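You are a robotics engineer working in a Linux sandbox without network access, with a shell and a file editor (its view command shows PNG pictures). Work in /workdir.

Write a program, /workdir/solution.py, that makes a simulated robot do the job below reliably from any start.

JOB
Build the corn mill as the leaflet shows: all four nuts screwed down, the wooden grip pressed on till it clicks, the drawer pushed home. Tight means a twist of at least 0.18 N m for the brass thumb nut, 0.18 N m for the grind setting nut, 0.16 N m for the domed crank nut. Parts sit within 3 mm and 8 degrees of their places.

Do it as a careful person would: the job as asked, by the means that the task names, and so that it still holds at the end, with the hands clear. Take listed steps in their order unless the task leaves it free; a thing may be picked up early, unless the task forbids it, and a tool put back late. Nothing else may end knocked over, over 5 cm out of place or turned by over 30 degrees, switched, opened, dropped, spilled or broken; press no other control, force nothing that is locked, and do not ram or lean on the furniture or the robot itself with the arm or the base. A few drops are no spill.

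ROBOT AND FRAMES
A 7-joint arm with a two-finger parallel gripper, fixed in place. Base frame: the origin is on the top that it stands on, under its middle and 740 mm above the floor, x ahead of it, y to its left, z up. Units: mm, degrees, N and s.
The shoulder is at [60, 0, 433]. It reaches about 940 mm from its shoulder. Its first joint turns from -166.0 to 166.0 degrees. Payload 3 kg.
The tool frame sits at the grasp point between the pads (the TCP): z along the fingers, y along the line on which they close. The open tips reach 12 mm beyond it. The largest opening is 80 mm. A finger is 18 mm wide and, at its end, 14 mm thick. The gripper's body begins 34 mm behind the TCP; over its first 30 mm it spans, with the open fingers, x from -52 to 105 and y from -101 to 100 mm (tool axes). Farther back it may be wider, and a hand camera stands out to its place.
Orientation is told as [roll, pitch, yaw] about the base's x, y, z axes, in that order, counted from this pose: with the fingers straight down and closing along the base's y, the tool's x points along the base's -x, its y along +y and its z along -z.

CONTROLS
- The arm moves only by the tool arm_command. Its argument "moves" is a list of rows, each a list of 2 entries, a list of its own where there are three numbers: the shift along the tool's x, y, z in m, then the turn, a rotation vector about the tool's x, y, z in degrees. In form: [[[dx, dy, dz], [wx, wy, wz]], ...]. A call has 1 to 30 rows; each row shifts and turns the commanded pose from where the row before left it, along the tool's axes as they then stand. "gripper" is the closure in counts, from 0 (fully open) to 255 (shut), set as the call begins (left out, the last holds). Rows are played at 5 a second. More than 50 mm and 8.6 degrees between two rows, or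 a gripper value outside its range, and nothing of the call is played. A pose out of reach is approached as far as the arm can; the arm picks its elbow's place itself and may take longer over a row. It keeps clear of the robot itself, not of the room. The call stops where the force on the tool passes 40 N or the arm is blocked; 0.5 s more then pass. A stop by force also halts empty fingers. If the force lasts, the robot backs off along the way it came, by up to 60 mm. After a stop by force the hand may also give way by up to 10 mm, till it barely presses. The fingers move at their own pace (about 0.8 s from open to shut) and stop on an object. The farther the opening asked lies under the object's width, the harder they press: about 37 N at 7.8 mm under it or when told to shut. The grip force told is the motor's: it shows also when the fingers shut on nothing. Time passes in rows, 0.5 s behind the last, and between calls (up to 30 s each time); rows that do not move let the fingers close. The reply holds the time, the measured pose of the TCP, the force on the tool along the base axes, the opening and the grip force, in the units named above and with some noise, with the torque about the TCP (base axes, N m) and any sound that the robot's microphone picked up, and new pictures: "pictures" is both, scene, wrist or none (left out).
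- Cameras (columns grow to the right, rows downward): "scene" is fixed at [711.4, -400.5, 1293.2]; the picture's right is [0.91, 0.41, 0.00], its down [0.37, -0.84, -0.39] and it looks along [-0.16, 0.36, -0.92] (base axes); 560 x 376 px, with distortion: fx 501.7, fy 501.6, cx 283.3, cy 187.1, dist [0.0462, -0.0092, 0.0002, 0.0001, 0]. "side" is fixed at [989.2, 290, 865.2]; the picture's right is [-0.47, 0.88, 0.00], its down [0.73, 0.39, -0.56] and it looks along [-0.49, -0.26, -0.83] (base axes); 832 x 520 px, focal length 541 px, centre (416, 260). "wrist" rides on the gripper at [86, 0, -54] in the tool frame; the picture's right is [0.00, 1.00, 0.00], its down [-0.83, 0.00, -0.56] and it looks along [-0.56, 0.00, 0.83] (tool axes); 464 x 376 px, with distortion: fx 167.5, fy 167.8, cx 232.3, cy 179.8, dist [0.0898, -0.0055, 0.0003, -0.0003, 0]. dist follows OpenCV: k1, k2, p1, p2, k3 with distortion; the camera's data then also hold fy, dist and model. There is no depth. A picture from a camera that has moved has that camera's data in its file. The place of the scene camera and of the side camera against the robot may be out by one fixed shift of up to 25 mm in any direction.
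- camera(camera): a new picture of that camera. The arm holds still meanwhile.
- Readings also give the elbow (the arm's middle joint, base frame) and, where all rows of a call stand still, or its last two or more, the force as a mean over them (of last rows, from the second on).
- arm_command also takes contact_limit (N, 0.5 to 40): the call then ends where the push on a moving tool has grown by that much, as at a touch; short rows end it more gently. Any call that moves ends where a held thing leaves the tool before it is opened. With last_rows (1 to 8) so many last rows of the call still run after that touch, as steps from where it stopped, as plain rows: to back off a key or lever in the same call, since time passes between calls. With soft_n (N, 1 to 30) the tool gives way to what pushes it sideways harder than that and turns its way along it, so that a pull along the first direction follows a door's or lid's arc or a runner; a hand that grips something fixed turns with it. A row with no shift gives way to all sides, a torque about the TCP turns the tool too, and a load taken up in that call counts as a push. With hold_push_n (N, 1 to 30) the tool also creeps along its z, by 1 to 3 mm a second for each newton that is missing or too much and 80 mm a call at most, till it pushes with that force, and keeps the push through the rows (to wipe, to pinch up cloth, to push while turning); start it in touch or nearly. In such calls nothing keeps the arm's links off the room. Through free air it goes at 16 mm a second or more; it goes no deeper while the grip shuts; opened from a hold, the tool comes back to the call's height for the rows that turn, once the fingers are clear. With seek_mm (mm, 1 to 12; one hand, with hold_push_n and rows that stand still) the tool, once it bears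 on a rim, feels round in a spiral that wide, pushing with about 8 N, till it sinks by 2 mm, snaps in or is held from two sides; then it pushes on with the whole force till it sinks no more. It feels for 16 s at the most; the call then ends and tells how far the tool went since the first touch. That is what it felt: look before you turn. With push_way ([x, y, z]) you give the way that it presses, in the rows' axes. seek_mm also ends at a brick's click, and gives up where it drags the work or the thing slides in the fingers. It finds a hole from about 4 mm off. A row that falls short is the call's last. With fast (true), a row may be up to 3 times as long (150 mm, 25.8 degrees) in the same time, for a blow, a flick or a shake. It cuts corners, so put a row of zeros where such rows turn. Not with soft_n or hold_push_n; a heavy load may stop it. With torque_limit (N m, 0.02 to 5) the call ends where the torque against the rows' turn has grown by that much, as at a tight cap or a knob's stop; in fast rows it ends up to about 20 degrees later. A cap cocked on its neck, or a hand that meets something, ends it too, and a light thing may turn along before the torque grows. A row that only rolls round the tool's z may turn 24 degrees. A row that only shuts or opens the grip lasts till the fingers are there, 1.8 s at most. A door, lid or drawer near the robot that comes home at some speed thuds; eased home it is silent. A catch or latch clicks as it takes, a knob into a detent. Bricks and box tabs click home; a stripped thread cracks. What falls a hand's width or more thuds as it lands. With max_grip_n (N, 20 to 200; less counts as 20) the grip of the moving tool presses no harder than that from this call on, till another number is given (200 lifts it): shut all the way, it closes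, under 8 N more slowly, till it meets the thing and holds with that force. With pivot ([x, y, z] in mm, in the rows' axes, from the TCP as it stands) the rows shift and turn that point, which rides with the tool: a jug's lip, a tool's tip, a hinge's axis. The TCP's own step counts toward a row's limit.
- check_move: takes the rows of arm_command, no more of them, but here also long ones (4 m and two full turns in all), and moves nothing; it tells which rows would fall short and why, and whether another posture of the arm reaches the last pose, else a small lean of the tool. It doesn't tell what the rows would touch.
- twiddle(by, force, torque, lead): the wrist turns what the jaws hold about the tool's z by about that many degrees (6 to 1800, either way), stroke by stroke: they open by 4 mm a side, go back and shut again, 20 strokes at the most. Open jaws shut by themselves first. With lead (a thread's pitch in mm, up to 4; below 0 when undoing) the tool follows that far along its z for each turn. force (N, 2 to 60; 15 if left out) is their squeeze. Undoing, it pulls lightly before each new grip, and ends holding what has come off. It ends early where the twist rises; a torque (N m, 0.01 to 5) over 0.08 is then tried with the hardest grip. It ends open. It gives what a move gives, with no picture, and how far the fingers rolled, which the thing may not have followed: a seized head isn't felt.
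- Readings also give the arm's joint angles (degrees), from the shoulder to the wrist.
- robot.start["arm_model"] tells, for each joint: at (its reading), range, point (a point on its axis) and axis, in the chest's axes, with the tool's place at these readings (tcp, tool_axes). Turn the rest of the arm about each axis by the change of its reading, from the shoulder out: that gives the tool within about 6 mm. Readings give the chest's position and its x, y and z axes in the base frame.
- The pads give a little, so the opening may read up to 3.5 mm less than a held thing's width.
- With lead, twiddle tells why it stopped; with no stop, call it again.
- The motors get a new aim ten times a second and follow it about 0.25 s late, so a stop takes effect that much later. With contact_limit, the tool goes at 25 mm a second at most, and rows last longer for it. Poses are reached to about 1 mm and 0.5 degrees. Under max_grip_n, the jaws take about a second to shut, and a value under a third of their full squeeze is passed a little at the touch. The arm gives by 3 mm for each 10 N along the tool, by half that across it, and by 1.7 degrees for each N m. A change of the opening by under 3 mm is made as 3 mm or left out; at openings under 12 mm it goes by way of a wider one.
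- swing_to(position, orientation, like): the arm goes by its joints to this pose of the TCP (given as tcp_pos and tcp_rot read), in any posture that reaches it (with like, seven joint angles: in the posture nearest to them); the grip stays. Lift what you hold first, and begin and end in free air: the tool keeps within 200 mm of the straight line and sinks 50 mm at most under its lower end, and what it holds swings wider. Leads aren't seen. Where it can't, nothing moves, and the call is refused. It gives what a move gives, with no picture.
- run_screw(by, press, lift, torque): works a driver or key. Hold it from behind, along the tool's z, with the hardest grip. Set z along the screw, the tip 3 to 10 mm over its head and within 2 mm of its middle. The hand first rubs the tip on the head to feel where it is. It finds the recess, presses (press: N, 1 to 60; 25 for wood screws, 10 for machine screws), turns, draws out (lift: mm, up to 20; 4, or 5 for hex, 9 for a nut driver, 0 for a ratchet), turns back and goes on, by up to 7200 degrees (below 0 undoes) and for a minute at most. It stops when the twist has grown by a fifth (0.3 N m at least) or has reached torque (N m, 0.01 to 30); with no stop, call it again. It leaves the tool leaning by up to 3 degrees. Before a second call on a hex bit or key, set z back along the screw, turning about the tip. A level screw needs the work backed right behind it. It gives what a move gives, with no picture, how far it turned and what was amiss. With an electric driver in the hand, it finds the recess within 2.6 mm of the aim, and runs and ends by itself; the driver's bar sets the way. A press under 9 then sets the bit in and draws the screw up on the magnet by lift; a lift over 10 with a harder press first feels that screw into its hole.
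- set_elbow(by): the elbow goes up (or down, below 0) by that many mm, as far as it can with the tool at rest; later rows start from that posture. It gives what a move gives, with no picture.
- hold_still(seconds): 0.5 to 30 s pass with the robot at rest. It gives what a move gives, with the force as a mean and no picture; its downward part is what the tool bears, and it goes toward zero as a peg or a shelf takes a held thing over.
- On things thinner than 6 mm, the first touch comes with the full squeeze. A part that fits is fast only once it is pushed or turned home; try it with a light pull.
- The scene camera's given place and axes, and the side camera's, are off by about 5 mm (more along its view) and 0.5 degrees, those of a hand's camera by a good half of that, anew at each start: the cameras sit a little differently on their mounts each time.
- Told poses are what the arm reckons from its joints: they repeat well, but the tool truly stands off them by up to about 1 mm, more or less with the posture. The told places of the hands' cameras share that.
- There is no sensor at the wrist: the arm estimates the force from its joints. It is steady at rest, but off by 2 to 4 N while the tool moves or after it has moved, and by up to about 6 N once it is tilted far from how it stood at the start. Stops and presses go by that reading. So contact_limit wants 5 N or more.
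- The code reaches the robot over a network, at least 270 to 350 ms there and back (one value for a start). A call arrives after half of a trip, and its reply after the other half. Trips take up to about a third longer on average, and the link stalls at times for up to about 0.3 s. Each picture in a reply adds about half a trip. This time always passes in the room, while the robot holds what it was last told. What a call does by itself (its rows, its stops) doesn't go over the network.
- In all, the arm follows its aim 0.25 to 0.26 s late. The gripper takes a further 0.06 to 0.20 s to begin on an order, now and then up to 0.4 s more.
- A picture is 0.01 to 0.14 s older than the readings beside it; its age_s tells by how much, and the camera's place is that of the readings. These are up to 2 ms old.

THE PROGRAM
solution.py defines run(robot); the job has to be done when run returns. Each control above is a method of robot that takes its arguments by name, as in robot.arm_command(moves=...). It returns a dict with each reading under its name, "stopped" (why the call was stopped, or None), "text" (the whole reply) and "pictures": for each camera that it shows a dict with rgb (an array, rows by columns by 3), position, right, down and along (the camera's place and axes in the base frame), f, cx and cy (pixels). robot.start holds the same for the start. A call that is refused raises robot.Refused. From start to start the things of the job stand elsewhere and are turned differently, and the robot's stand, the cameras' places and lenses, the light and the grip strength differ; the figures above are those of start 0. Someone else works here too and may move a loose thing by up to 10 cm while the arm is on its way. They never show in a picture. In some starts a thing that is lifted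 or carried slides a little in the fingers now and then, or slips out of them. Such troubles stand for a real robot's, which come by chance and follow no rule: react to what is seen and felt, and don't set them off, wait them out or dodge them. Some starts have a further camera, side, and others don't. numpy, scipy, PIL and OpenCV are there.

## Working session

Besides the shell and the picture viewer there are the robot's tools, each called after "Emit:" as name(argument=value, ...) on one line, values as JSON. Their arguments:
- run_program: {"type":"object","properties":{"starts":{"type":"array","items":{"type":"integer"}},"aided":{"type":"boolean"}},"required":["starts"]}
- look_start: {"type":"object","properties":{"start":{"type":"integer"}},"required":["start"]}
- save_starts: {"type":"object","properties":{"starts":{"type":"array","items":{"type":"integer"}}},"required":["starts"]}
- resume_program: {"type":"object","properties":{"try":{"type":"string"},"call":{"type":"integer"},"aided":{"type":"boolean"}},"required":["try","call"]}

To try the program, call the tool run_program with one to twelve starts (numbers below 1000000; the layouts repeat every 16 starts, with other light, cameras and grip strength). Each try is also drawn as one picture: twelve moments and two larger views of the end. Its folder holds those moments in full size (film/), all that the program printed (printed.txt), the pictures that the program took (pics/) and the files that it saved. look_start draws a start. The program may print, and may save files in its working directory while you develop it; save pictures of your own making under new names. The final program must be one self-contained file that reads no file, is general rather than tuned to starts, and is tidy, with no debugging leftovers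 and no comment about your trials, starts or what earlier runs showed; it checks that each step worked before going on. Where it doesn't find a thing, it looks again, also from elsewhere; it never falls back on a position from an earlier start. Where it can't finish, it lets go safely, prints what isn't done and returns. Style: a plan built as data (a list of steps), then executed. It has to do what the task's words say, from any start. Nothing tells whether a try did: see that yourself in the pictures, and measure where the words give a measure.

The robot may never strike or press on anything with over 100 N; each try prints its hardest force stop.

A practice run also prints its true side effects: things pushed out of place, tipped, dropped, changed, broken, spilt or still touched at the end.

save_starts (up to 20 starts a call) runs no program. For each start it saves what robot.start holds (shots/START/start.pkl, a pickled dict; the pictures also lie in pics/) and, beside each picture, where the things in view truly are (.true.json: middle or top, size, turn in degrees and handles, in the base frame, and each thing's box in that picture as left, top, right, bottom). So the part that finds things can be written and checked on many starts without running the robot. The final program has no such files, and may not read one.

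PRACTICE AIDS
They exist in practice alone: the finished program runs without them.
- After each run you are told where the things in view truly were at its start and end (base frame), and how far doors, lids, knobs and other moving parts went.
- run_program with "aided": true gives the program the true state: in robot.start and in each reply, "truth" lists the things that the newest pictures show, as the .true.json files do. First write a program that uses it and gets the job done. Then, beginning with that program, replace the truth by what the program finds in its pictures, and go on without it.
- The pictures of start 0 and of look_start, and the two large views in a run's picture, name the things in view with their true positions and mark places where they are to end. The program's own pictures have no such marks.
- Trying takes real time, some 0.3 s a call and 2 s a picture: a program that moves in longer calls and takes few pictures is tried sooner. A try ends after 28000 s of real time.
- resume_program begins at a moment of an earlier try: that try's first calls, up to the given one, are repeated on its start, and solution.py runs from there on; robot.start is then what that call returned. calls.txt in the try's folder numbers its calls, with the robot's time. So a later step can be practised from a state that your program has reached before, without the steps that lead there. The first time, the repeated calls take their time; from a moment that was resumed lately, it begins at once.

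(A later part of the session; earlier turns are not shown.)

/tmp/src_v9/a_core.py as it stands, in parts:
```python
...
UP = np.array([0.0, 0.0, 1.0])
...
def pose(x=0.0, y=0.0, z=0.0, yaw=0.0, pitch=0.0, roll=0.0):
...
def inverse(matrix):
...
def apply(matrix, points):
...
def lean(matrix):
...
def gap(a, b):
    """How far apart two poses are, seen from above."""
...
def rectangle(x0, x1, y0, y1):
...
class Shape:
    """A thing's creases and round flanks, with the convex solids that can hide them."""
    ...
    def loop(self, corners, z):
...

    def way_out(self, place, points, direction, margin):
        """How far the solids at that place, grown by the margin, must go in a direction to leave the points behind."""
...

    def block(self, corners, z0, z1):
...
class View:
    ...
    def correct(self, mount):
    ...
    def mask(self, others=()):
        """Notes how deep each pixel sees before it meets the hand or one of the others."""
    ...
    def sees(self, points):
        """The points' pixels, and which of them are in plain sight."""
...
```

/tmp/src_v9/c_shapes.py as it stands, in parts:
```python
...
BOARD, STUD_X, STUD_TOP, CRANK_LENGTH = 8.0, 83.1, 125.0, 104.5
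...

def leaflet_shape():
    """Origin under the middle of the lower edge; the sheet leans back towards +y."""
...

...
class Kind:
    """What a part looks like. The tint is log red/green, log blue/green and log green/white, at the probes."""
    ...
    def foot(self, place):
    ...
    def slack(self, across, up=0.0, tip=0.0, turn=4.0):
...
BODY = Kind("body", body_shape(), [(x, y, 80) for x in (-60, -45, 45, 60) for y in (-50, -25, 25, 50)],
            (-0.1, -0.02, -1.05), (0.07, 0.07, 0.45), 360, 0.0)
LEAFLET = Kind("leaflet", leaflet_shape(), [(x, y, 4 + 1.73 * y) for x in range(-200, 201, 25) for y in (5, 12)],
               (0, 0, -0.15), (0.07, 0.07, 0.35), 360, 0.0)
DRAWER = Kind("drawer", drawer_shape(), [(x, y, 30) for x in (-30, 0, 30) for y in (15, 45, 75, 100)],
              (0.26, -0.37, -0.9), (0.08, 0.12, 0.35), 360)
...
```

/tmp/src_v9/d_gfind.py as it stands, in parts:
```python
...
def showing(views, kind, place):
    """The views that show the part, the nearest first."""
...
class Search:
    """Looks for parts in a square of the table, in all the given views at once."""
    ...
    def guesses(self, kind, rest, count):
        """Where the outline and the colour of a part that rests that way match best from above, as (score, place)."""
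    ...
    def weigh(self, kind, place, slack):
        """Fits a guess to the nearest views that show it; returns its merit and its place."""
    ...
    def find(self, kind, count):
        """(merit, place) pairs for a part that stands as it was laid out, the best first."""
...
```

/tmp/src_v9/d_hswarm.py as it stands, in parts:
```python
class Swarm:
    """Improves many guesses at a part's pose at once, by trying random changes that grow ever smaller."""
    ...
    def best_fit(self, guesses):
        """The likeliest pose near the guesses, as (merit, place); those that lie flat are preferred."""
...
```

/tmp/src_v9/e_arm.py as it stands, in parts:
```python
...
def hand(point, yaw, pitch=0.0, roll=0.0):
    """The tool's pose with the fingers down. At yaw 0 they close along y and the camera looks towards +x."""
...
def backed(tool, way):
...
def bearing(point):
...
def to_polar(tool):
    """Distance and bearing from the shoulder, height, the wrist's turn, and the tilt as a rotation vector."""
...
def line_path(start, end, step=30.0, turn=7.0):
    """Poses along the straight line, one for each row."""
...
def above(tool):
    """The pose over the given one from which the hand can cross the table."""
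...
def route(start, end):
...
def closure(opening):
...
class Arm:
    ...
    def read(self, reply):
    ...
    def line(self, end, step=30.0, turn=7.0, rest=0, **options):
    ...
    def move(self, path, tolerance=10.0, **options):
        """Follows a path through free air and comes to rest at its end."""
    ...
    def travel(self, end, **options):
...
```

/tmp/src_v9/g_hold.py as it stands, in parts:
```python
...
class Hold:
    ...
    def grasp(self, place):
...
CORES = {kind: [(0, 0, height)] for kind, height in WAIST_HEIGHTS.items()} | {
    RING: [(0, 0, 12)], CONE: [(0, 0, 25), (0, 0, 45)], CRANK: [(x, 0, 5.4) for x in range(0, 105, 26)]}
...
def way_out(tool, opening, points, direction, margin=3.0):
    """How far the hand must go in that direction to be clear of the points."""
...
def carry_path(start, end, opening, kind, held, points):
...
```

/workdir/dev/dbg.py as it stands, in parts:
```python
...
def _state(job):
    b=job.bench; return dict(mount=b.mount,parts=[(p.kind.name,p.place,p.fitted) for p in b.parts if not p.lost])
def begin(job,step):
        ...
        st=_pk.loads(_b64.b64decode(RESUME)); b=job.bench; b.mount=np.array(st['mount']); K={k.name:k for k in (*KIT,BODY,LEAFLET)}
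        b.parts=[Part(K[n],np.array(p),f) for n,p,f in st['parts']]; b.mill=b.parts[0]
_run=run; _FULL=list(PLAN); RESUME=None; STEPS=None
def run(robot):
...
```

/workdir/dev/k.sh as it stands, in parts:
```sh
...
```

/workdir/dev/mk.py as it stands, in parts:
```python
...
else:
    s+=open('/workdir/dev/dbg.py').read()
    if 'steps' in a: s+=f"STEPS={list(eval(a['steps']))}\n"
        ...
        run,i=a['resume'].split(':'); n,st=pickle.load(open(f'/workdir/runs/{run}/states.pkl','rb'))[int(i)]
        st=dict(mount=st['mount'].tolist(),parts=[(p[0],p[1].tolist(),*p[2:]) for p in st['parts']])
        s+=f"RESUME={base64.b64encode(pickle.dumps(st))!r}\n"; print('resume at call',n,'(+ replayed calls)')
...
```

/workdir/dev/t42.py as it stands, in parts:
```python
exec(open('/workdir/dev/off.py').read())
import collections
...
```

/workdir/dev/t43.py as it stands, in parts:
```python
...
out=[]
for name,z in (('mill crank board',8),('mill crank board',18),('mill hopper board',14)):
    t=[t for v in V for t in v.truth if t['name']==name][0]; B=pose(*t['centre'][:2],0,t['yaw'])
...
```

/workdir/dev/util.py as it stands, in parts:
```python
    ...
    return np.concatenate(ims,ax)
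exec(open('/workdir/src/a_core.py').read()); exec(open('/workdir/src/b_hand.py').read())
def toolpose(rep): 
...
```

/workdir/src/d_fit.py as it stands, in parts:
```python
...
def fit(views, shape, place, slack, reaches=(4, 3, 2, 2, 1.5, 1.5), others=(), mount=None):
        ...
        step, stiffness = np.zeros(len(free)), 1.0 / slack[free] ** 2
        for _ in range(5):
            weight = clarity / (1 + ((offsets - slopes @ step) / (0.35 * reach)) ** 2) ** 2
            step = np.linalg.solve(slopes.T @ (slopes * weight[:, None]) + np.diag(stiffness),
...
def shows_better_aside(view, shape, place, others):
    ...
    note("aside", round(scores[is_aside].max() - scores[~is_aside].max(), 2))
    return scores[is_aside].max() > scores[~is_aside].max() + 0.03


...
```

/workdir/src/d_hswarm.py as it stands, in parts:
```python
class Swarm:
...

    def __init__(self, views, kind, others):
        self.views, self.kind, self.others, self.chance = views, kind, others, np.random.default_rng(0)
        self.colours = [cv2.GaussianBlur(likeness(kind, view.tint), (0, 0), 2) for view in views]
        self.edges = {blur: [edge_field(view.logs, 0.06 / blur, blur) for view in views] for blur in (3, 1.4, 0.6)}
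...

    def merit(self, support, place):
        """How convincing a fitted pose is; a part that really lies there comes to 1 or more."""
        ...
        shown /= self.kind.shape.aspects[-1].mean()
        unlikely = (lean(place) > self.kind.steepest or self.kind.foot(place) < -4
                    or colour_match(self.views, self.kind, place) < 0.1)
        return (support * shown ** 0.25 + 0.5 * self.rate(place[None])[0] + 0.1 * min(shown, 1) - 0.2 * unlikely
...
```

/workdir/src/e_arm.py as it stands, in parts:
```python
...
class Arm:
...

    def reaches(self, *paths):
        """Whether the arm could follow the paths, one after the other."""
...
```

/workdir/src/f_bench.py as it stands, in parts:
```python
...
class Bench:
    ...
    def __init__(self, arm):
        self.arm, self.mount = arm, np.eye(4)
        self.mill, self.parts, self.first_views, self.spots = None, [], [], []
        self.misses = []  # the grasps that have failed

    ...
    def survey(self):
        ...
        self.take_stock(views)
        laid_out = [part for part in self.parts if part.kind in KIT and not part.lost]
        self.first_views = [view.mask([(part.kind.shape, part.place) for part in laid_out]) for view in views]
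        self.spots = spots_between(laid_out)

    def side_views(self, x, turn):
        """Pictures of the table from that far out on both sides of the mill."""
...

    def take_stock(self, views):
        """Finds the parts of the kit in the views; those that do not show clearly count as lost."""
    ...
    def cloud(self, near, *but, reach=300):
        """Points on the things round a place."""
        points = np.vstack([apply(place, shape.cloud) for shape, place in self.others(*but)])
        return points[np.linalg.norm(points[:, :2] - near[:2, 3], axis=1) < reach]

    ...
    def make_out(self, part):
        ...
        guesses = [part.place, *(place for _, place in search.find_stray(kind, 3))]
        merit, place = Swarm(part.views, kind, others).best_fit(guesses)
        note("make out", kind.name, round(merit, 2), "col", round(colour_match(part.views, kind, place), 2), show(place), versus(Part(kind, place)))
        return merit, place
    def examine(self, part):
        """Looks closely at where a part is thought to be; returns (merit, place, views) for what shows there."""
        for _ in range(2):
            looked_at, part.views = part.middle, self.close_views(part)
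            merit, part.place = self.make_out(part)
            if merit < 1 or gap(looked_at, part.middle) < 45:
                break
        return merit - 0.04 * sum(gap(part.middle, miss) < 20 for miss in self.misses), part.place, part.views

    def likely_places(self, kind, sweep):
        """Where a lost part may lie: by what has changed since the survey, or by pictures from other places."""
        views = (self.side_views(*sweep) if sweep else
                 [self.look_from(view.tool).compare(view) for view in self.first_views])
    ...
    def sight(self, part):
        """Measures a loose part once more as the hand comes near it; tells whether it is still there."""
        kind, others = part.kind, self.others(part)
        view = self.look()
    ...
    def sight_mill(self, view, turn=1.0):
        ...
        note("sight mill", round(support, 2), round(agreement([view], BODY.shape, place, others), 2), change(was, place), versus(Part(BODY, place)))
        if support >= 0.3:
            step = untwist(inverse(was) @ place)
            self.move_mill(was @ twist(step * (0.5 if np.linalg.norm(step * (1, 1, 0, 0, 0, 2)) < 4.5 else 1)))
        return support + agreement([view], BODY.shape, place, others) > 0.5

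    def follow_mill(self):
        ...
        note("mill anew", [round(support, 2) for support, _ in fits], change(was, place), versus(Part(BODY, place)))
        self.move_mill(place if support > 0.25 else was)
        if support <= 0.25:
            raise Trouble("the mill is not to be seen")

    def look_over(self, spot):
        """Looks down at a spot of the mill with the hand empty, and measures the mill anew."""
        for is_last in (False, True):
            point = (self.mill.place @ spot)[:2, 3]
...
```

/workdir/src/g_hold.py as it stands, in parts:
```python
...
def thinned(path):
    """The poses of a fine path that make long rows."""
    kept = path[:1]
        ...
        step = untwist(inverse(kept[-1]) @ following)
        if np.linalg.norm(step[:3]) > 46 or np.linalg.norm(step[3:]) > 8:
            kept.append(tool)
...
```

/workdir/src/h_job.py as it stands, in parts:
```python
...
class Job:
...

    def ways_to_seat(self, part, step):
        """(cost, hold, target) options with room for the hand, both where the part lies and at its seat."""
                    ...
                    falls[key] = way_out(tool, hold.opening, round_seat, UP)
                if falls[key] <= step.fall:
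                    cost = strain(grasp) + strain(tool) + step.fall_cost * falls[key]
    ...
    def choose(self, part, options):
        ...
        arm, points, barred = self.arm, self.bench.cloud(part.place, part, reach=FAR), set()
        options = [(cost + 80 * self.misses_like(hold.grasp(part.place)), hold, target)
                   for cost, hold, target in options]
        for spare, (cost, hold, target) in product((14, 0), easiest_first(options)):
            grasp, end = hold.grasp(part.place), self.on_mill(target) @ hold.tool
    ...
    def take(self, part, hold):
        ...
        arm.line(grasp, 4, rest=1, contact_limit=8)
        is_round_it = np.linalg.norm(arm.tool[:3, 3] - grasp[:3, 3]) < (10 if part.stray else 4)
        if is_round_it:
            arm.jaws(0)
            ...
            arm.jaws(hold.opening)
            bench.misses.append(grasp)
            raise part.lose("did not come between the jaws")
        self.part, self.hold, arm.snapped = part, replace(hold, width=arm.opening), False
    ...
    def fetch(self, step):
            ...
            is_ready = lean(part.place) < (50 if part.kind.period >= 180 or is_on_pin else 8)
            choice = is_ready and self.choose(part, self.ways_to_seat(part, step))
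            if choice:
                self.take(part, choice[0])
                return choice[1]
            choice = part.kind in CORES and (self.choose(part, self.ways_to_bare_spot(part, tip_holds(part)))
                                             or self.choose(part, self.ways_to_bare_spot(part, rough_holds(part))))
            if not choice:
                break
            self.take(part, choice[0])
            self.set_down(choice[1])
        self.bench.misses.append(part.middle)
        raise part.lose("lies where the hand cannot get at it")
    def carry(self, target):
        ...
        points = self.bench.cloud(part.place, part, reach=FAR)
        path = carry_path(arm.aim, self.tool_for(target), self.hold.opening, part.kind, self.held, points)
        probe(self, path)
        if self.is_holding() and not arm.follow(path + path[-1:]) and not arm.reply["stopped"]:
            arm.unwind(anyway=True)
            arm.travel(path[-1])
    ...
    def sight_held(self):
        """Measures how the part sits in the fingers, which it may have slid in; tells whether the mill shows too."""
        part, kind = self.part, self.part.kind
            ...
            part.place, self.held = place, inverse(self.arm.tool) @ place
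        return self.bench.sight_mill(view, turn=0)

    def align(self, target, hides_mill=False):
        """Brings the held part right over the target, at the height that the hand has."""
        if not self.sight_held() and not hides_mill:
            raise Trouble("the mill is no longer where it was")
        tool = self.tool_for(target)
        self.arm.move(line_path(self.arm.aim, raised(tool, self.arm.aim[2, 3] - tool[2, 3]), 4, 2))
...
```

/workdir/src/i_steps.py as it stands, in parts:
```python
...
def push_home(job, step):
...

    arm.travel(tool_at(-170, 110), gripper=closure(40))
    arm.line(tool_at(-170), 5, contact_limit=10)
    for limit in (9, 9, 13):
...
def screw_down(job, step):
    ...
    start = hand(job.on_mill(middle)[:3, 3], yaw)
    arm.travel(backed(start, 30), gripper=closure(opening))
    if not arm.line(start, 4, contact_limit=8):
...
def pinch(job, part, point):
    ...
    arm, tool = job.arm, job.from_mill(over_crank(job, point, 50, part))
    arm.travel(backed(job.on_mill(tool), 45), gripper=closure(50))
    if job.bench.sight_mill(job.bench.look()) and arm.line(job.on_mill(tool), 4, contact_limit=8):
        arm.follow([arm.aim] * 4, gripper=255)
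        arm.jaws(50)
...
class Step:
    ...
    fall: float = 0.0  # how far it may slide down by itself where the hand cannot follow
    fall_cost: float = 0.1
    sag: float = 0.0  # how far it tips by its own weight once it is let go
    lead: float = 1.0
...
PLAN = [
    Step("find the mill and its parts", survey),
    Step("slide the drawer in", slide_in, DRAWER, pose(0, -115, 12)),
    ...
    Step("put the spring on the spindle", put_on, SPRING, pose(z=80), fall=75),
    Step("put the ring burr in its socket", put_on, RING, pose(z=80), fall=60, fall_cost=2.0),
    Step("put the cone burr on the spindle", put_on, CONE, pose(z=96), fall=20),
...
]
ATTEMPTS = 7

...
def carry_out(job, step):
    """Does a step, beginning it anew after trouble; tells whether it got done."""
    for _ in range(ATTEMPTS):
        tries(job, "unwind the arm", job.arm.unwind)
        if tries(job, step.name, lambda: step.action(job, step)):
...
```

```bash
cd /workdir && cat > /tmp/e2.py <<'E'
exec(open('/workdir/dev/ed.py').read())
edit('src/d_fit.py',('.max() + 0.03\n','.max() + 0.035\n'))
edit('src/c_shapes.py',('def leaflet_shape():','''def board_shape(half_width, *blocks):
    """A board of the kit, with the rests and pegs on it; its solids end a little under what lies on them."""
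    edge = rectangle(-half_width, half_width, -135, 135)
    shape = Shape(5.0).loop(edge, BOARD).block(edge, 0, BOARD - 3)
    for x, y, half_x, half_y, top in blocks:
        shape.block(rectangle(x - half_x, x + half_x, y - half_y, y + half_y), 0, top - 2)
    return shape


def leaflet_shape():'''),
('DRAWER = Kind(','''BOARDS = [Kind("board", shape, [(x, y, BOARD) for x in range(-100, 101, 40) for y in range(-125, 126, 50)],
               (0, 0, -0.15), (0.07, 0.07, 0.35), 180, 0.0)
          for shape in (board_shape(110, (-38, -100, 5, 15, 18), (52, -100, 5, 15, 18), (-70, -35, 3, 3, 18)),
                        board_shape(125, (0, 70, 30, 25, 14)))]
DRAWER = Kind('''))
edit('src/d_hswarm.py',
('''    def merit(self, support, place):''','''    def floats(self, place):
        """Whether the part would hang in the air there, with nothing under it or beside it."""
        is_high = self.kind.foot(place) > max(self.kind.laid_out, BOARD) + 7
        return is_high and self.kind.shape.way_out(place, self.ground, UP, 9) == 0

    def merit(self, support, place):'''),
('''    def __init__(self, views, kind, others):
        self.views, self.kind, self.others, self.chance = views, kind, others, np.random.default_rng(0)
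''','''    def __init__(self, views, kind, others, ground):
        self.views, self.kind, self.others, self.ground = views, kind, others, ground
        self.chance = np.random.default_rng(0)
'''),
('''or self.kind.foot(place) < -4
''','''or self.kind.foot(place) < -4 or self.floats(place)
'''))
edit('src/e_arm.py',('''    def reaches(self, *paths):''','''    def come_down(self, end, **options):
        """Crosses to over a pose, and goes down to it slowly enough to stop at a touch."""
        self.travel(above(end), **options)
        self.move(line_path(self.aim, end, 6), contact_limit=15)

    def reaches(self, *paths):'''))
edit('src/f_bench.py',
('''        self.mill, self.parts, self.first_views, self.spots = None, [], [], []
''','''        self.mill, self.parts, self.boards, self.first_views, self.spots = None, [], [], [], []
        self.doubts_mill = self.trusts_mill = False
'''),
('''        self.spots = spots_between(laid_out)
''','''        self.spots = spots_between(laid_out)
        self.boards = list(self.find_boards(views, laid_out))
'''),
('''        laid_out = [part for part in self.parts if part.kind in KIT and not part.lost]
        self.first_views = [view.mask([(part.kind.shape, part.place) for part in laid_out]) for view in views]
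        self.spots = spots_between(laid_out)
        self.boards = list(self.find_boards(views, laid_out))
''','''        laid_out = [part for part in self.parts if part.kind in KIT and not part.lost]
        self.boards, self.spots = list(self.find_boards(views, laid_out)), spots_between(laid_out)
        self.first_views = [view.mask([(part.kind.shape, part.place) for part in laid_out]) for view in views]
'''),
('''    def take_stock(self, views):''','''    def find_boards(self, views, parts):
        """The boards that the parts are laid out on, which face the same way as the mill."""
        search = Search(views, self.mill.place[:2, 3], 600, 5.0, self.others())
        for kind in BOARDS:
            for merit, place in search.find(kind, count=6):
                note("board", round(merit, 2), show(place))
                if merit > 0.2 and sum(gap(place, part.middle) < 125 for part in parts) > 1:
                    yield Part(kind, place @ pose(yaw=180 * (place[:3, 1] @ self.mill.place[:3, 1] < 0)))
                    break

    def take_stock(self, views):'''),
('''        points = np.vstack([apply(place, shape.cloud) for shape, place in self.others(*but)])
''','''        things = self.others(*but) + [(board.kind.shape, board.place) for board in self.boards]
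        points = np.vstack([apply(place, shape.cloud) for shape, place in things])
'''),
('''        merit, place = Swarm(part.views, kind, others).best_fit(guesses)
''','''        ground = self.cloud(part.place, part, *(other for other in self.parts if other.kind is LEAFLET))
        merit, place = Swarm(part.views, kind, others, ground).best_fit(guesses)
'''),
('''        if support >= 0.3:
            step = untwist''','''        self.doubts_mill = not self.trusts_mill and (support + agreement([view], BODY.shape, place, others) < 0.5
                                                     or shows_better_aside(view, BODY.shape, place, others))
        if support >= 0.3:
            step = untwist'''),
('''        return support + agreement([view], BODY.shape, place, others) > 0.5
''',''),
('''; tells whether it is still there."""
        others, was''','''; notes whether it seems moved."""
        others, was'''),
('''        self.move_mill(place if support > 0.25 else was)
        if support <= 0.25:
''','''        self.doubts_mill, self.trusts_mill = support < 0.3, support >= 0.3 and gap(was, place) < 4
        self.move_mill(was if self.doubts_mill else place)
        if self.doubts_mill:
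'''))
swap('src/f_bench.py','''        for is_last in (False, True):''',None,'''        for _ in range(2):
            if self.doubts_mill:
                self.follow_mill()
            point = (self.mill.place @ spot)[:2, 3]
            view = self.look_from(hand([*point, 245], bearing(point) + to_polar(self.arm.aim)[3]) @ pose(x=70))
            self.sight_mill(view)
            if not self.doubts_mill:
                break
        return view
''')
edit('src/g_hold.py',('''    """The poses of a fine path that make long rows."""''','''    """The poses of a fine path that make rows of a steady, gentle pace."""'''),('step[:3]) > 46','step[:3]) > 23'))
edit('src/h_job.py',
('''        """Measures how the part sits in the fingers, which it may have slid in; tells whether the mill shows too."""''',
'''        """Measures the mill, and how the part sits in the fingers, which it may have slid down in."""'''),
('        return self.bench.sight_mill(view, turn=0)\n','        self.bench.sight_mill(view, turn=0)\n'),
('''        if not self.sight_held() and not hides_mill:
''','''        self.sight_held()
        if self.bench.doubts_mill and not hides_mill:
'''),
('''    def ways_to_seat(self, part, step):''','''    def ways_to_seat(self, part, step, fall):'''),
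('falls[key] <= step.fall:','falls[key] <= fall:'),
('''        options = [(cost + 80 * self.misses_like(hold.grasp(part.place)), hold, target)
                   for cost, hold, target in options]
''','''        options = [(cost + 80 * misses, hold, target) for cost, hold, target in options
                   if (misses := self.misses_like(hold.grasp(part.place))) < 2]
'''),
('''        is_round_it = np.linalg.norm(arm.tool[:3, 3] - grasp[:3, 3]) < (10 if part.stray else 4)
''','''        short_by = np.linalg.norm(arm.tool[:3, 3] - grasp[:3, 3])
        is_round_it = short_by < (10 if part.stray else 4)
'''),
('''            bench.misses.append(grasp)
''','''            bench.misses += [grasp] * (2 if short_by > 5 and part.kind in CORES else 1)
'''),
('''        for _ in range(5):
            part = self.bench.loose''','''        for fall in [step.fall] + 5 * [step.fall + step.fall_at_need]:
            part = self.bench.loose'''),
('self.ways_to_seat(part, step))','self.ways_to_seat(part, step, fall))'),
('''            if not choice:
                break
            self.take(part, choice[0])
            self.set_down(choice[1])
''','''            if choice:
                self.take(part, choice[0])
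                self.set_down(choice[1])
            elif fall == step.fall + step.fall_at_need:
                break
'''),
('''        path = carry_path(arm.aim, self.tool_for(target), self.hold.opening, part.kind, self.held, points)
''','''        path = carry_path(arm.aim, self.tool_for(target), self.hold.opening, part.kind, self.held, points)
        if self.bench.doubts_mill and arm.aim[2, 3] > 120:
            path = route(arm.aim, path[-1])
'''))
edit('src/i_steps.py',
('arm.travel(tool_at(-170, 110), gripper=closure(40))\n    arm.line(tool_at(-170), 5, contact_limit=10)','arm.come_down(tool_at(-170, 110), gripper=closure(40))\n    arm.line(tool_at(-170), 5, contact_limit=10)'),
('arm.travel(backed(start, 30)','arm.come_down(backed(start, 30)'),
('arm.travel(backed(job.on_mill(tool), 45)','arm.come_down(backed(job.on_mill(tool), 45)'),
('''    if job.bench.sight_mill(job.bench.look()) and arm.line(''','''    job.bench.sight_mill(job.bench.look())
    if not job.bench.doubts_mill and arm.line('''),
('''    fall_cost: float = 0.1
''','''    fall_at_need: float = 0.0  # how much farther, once no better hold is to be had
    fall_cost: float = 0.1
'''),('fall=60, fall_cost=2.0','fall=20, fall_at_need=40, fall_cost=2.0'),('ATTEMPTS = 7','ATTEMPTS = 9'),
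('''    for _ in range(ATTEMPTS):
''','''    job.bench.trusts_mill = False
    for _ in range(ATTEMPTS):
'''))
edit('dev/dbg.py',("for p in b.parts if not p.lost])","for p in b.parts if not p.lost],boards=[(BOARDS.index(p.kind),p.place) for p in b.boards],spots=b.spots)"),
("b.mill=b.parts[0]\n","b.mill=b.parts[0]; b.boards=[Part(BOARDS[k],np.array(p)) for k,p in st['boards']]; b.spots=[np.array(p) for p in st['spots']]\n"))
edit('dev/mk.py',("for p in st['parts']])","for p in st['parts']],boards=[(k,p.tolist()) for k,p in st.get('boards',[])],spots=[p.tolist() for p in st.get('spots',[])])"))
E
python3 /tmp/e2.py; cat > dev/t44.py <<'E'
exec(open('/workdir/dev/off.py').read())
for d in sorted(glob.glob('/workdir/runs/02[27]_*')):
    run=d.split('/')[-1]; st=states_of(run)[1][1]; V=[v.correct(st['mount']) for v in views_of(run,lambda i,t:'find the' in t)][-8:]
    b=Bench(None); b.parts=[Part(KINDS[n],p,f) for n,p,f in st['parts']]; b.mill=b.parts[0]; _LOG.clear(); t0=time.time()
    B=list(b.find_boards(V,[p for p in b.parts if p.kind in KIT])); o=[]
    for p in B:
        T=[t for v in V for t in v.truth if t['name']==('mill crank board','mill hopper board')[BOARDS.index(p.kind)]]
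        o.append(np.array(change(pose(*T[0]['centre'][:2],0,T[0]['yaw']),p.place))[[0,1,5]].round().astype(int).tolist() if T else '?')
    print(run[-3:],str(o).replace(' ',''),[l.split()[1] for l in _LOG],end=' | ')
print(time.time()-t0)
E
cd dev; python3 t44.py
```

```text
106 [[1,0,0],[512,26,3]] ['0.51', '0.51'] | 110 [[-1,1,0],[504,24,5]] ['0.64', '0.52'] | 200 [[0,0,-1],[520,-23,-1]] ['0.63', '0.5'] | 202 [[2,0,0],[512,27,4]] ['0.48', '0.43'] | 203 [[0,0,0],[530,2,0]] ['0.56', '0.49'] | 204 [[0,-1,0],[500,-1,0]] ['0.65', '0.51'] | 205 [[1,0,0],[494,-4,0]] ['0.67', '0.53'] | 210 [[1,1,0],[496,-86,-8]] ['0.59', '0.44'] | 211 [[0,0,0],[502,105,15]] ['0.61', '0.49'] | 212 [[0,-1,0],[535,-4,1]] ['0.65', '0.49'] | 214 [[0,1,0],[500,4,0]] ['0.64', '0.51'] | t97 [[0,0,0],[504,-12,2]] ['0.63', '0.52'] | 412 [[0,0,-1],[501,0,0]] ['0.64', '0.53'] | 413 [[-1,0,0],[492,-4,0]] ['0.65', '0.49'] | 414 [[0,0,-1],[506,24,4]] ['0.58', '0.47'] | 415 [[-1,0,0],[530,-24,-1]] ['0.63', '0.45'] | 416 [[0,1,0],[505,-5,2]] ['0.63', '0.49'] | 417 [[0,0,0],[504,-11,2]] ['0.62', '0.5'] | 418 [[1,1,0],[524,-90,-8]] ['0.48', '0.36'] | 419 [[0,-1,-1],[502,104,14]] ['0.64', '0.51'] | 420 [[0,-1,0],[535,-5,1]] ['0.59', '0.49'] | 421 [[0,-2,-1],[498,-27,-4]] ['0.61', '0.5'] | 422 [[0,-1,0],[530,2,0]] ['0.63', '0.49'] | 423 [[1,0,0],[533,20,3]] ['0.68', '0.51'] | 1.0711350440979004
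```

```bash
cd /workdir && python3 - <<'E'
exec(open('/workdir/dev/ed.py').read())
swap('src/f_bench.py','    def find_boards(','    def take_stock(','''    def find_boards(self, views, parts):
        """The boards that the parts are laid out on, which face the same way as the mill."""
        for kind in BOARDS:
            search = Search(views, self.mill.place[:2, 3], 600, 5.0, self.others())
            for merit, place in search.find(kind, count=30):
                beside = [part for part in parts if gap(place, part.middle) > 150]
                if merit > 0.2 and len(beside) < len(parts) - 1:
                    note("board", round(merit, 2), show(place))
                    yield Part(kind, place @ pose(yaw=180 * (place[:3, 1] @ self.mill.place[:3, 1] < 0)))
                    parts = beside
                    break

'''.replace('''        for kind in BOARDS:
            search = Search(views, self.mill.place[:2, 3], 600, 5.0, self.others())
''','''        search = Search(views, self.mill.place[:2, 3], 600, 5.0, self.others())
        for kind in BOARDS:
'''))
edit('dev/t44.py',("str(o).replace","str(o[1:]).replace"),("for l in _LOG]","for l in _LOG][1:]"))
E
cd dev; python3 t44.py
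```

```text
106 [[88,0,0]] ['0.38'] | 110 [[85,0,0]] ['0.34'] | 200 [[91,0,-1]] ['0.26'] | 202 [[90,2,0]] ['0.39'] | 203 [[88,2,0]] ['0.33'] | 204 [[60,0,0]] ['0.3'] | 205 [[98,1,1]] ['0.38'] | 210 [[91,0,0]] ['0.36'] | 211 [[58,0,0]] ['0.32'] | 212 [[113,0,0]] ['0.24'] | 214 [[95,0,0]] ['0.25'] | t97 [[97,0,0]] ['0.28'] | 412 [[59,1,0]] ['0.32'] | 413 [[99,1,1]] ['0.34'] | 414 [[92,0,0]] ['0.38'] | 415 [[96,2,0]] ['0.35'] | 416 [[54,1,0]] ['0.33'] | 417 [[98,0,0]] ['0.3'] | 418 [[91,0,0]] ['0.35'] | 419 [] [] | 420 [[112,-1,-1]] ['0.31'] | 421 [[92,0,0]] ['0.29'] | 422 [[90,0,0]] ['0.27'] | 423 [[86,1,0]] ['0.35'] | 2.3620543479919434
```

```bash
cd /workdir && cat > dev/t45.py <<'E'
exec(open('/workdir/dev/off.py').read())
run='027_start420'; st=states_of(run)[1][1]; V=[v.correct(st['mount']) for v in views_of(run,lambda i,t:'find the' in t)][-8:]
b=Bench(None); b.parts=[Part(KINDS[n],p,f) for n,p,f in st['parts']]; b.mill=b.parts[0]
t=[t for v in V for t in v.truth if t['name']=='mill hopper board'][0]; T=pose(*t['centre'][:2],0,t['yaw']); K=BOARDS[1]
s=Search(V,b.mill.place[:2,3],600,5.,b.others()); m,p=s.weigh(K,T,K.slack(6)); W=showing(V,K,T); print(m,change(T,p),len(W),[v.sees(apply(T,K.probes))[1].mean().round(2) for v in V])
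print([(round(sc,2),np.array(change(T,p))[:2].round().tolist()) for sc,p in s.guesses(K,np.eye(4),30) if gap(p,T)<150])
E
cd dev; python3 t45.py | sed 's/np.float..//g'
```

```text
0.0 [0.0, 0.0, 0.0, 0.0, 0.0, -0.0] 0 [(0.31), (0.19), (0.33), (0.0), (0.0), (0.0), (0.42), (0.39)]
[((0.93), [-2.0, 0.0]), ((0.64), [-2.0, 15.0]), ((0.62), [-2.0, -5.0]), ((0.61), [1.0, -45.0]), ((0.56), [113.0, 1.0]), ((0.56), [58.0, 3.0]), ((0.53), [98.0, 0.0]), ((0.53), [-3.0, -80.0]), ((0.52), [-5.0, -30.0]), ((0.52), [129.0, -13.0]), ((0.51), [18.0, -4.0]), ((0.5), [-2.0, 15.0]), ((0.5), [18.0, -4.0]), ((0.49), [-23.0, 19.0]), ((0.49), [-23.0, 19.0]), ((0.49), [116.0, 56.0])]
```

```bash
cd /workdir && python3 - <<'E'
exec(open('/workdir/dev/ed.py').read())
swap('src/f_bench.py','''            for merit, place in search.find(kind, count=30):''','''                    yield Part(kind, place @''','''            for _, guess in search.guesses(kind, np.eye(4), 30):
                place, support, _ = fit(views, kind.shape, guess, kind.slack(6), others=search.others)
                beside = [part for part in parts if gap(place, part.middle) > 150]
                if support > 0.3 and len(beside) < len(parts) - 1:
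                    note("board", round(support, 2), show(place))
''')
edit('dev/t44.py',("str(o[1:]).replace","str([int(np.abs(x).max()) for x in o]).replace"),("for l in _LOG][1:]","for l in _LOG][1:][0]"))
E
cd dev; python3 t44.py; cd ..; grep -n "Swarm(\|make_out" dev/ev.py | head -3; python3 dev/mk.py drop=0.13 seed=6 shift; cp -r src /tmp/src_v10; awk 'length>120' src/*.py | grep -v "note(" | head
```

```text
106 [1,1] 0.96 | 110 [1,1] 0.93 | 200 [0,1] 0.91 | 202 [2,2] 0.88 | 203 [0,0] 0.93 | 204 [1,1] 0.93 | 205 [1,1] 0.92 | 210 [1,1] 0.89 | 211 [0,1] 0.97 | 212 [1,1] 0.95 | 214 [1,1] 0.95 | t97 [0,1] 0.94 | 412 [1,1] 0.92 | 413 [1,1] 0.95 | 414 [0,0] 0.93 | 415 [1,2] 0.95 | 416 [1,1] 0.92 | 417 [0,0] 0.93 | 418 [1,1] 0.8 | 419 [1,2] 0.98 | 420 [1,0] 0.89 | 421 [2,1] 0.85 | 422 [1,0] 0.95 | 423 [1,1] 0.98 | 0.991145133972168
1:# ev.py [filter...] [part=i/n] [pic] : offline make_out evaluation
24:    s,place=b.make_out(part); name=os.path.basename(f)[:-4].replace('_start','_')
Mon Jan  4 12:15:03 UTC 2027
2166 lines
```

```bash
cd /workdir && bash dev/k.sh 027_start416 13 110 | grep -A3 "^DROPPED"; echo; bash dev/k.sh 027_start414 14 112 | grep -v "^sight mill\|contact_limit=15\|^rummage" | grep -v "make out domed nut 0\." | sed -n '/does not sit/,$p' | head -24
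```

```text
DROPPED crank 2 16 [376,52,84]
PRINT the crank slipped out
sight mill 0.51 0.59 [-0.1,-0.3,0,0,0,0.2] TRUE[0,-0.2,0] y0
make out crank 0.81 col 0.05 [383.1,-34.6,12.7] yaw 94.8 lean 104.9 TRUE[-178.1,484.3,-752.7] y166

PRINT the domed nut does not sit on its seat
make out domed nut 1.03 col 0.99 [801.4,-96.3,3.9] yaw 66 lean 30.9 TRUE[-187.4,-19.7,99.1] tilt140
make out domed nut 1.04 col 0.94 [524.1,-238.7,35.6] yaw 2.2 lean 91.6 TRUE[89.9,122.7,67.4] tilt140
make out domed nut 1 col 0.92 [490.8,-294.4,103.1] yaw -98.6 lean 91.4 TRUE[123.2,178.4,-0.1] tilt140
make out domed nut 1.01 col 0.73 [649.1,-180.2,120.6] yaw -90 lean 91.4 TRUE[-35.1,64.2,-17.6] tilt140
make out domed nut 1.03 col 1 [678.2,-265.1,99.1] yaw -141.8 lean 113.9 TRUE[-64.2,149.1,3.9] tilt140
make out domed nut 1.15 col 0.95 [346.1,31.5,3.6] yaw -179.9 lean 41.3 TRUE[267.9,-147.5,99.4] tilt140
make out domed nut 1 col 0.9 [333.4,42.9,5.7] yaw -24.5 lean 42.4 TRUE[280.6,-158.9,97.3] tilt140
hold 48 0 97 [753,-8,19,-2,8,2] 0 to [699,1,25,-1,-0,-24] [-179.4,-117.6,8.5] yaw -106.7 lean 4.0
sight domed nut 0.4 [0,0.1,0.3,-0.8,0,0] TRUE[-187.4,-19.7,98.8] tilt140 0.33
sight domed nut 0.34 [0,-0.1,0.1,-0.8,1,-0] TRUE[-187.6,-19.6,98.7] tilt140 0.26
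#669 arm10 contact_limit=8 p[806.5,-100.6,30] r[6.8,0.8,-8.6] F[-0.2,-1.3,1.9] w36 g0.2
     > stopped in row 8: contact
PRINT the domed nut did not come between the jaws
make out domed nut 1.01 col 0.94 [524.6,-238.4,37.7] yaw -31.5 lean 91.3 TRUE[89.4,122.4,65.3] tilt140
make out domed nut 1 col 0.83 [702.5,-165.2,10.5] yaw -0.3 lean 87.7 TRUE[-88.5,49.2,92.5] tilt140
hold 48 12 227 [192,8,20,-4,2,25] 0 to [263,-19,26,64,-46,23] [272.2,-22.9,13.4] yaw 47.7 lean 13.0
sight domed nut 0.41 [-0.2,0.5,-0.1,1.2,-1.9,0] TRUE[359,-141.2,95.7] tilt140 0.18
sight domed nut 0.32 [0.2,0.3,0,0,-0.8,-0] TRUE[359.1,-140.9,95.7] tilt140 0.14
PRINT the domed nut is no longer where it was
make out domed nut 1 col 0.94 [523.7,-238.9,40.7] yaw -174.5 lean 91.5 TRUE[90.3,122.9,62.3] tilt140
make out domed nut 1.17 col 0.21 [536.6,-178.5,103.4] yaw -90.9 lean 94.3 TRUE[77.4,62.5,-0.4] tilt140
make out domed nut 1 col 0 [465.9,-106.6,113.1] yaw -25.9 lean 41.8 TRUE[148.1,-9.4,-10.1] tilt140
make out domed nut 1.16 col 0.95 [346.2,31.7,3.6] yaw 179.6 lean 44.7 TRUE[267.8,-147.7,99.4] tilt140
```

```bash
cd /workdir && sed -n '/    def solid(self/,/^$/p' src/a_core.py && python3 - <<'E'
exec(open('/workdir/dev/ed.py').read())
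edit('src/a_core.py',('''    def way_out(self, place''','''    def encloses(self, place, points, depth):
        """Whether any of the points lies that deep inside the solids at that place."""
        local = apply(inverse(place), points)
        return any((local @ planes[:, :3].T + planes[:, 3] < -depth).all(axis=1).any() for planes in self.solids)

    def way_out(self, place'''))
swap('src/d_hswarm.py','    def floats(','    def merit(','''    def cannot_lie(self, place):
        """Whether the part would hang in the air there, or lie in the table or in something low on it."""
        shape, foot = self.kind.shape, self.kind.foot(place)
        if foot > self.kind.laid_out + 7:
            return shape.way_out(place, self.ground, UP, 9) == 0
        return foot < -4 or (lean(place) > 10 and shape.encloses(place, self.ground, 3.5))

''')
edit('src/d_hswarm.py',('or self.kind.foot(place) < -4 or self.floats(place)','or self.cannot_lie(place)'))
E
python3 dev/mk.py drop=0.13 seed=6 shift; rm -r /tmp/src_v10; cp -r src /tmp/src_v10
```

```text
    def solid(self, corners):
        hull = ConvexHull(corners)
        self.hulls.append(hull)
        self.solids.append(hull.equations[np.unique(hull.equations.round(4), axis=0, return_index=True)[1]])
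        return self

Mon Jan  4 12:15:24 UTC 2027
2173 lines
```

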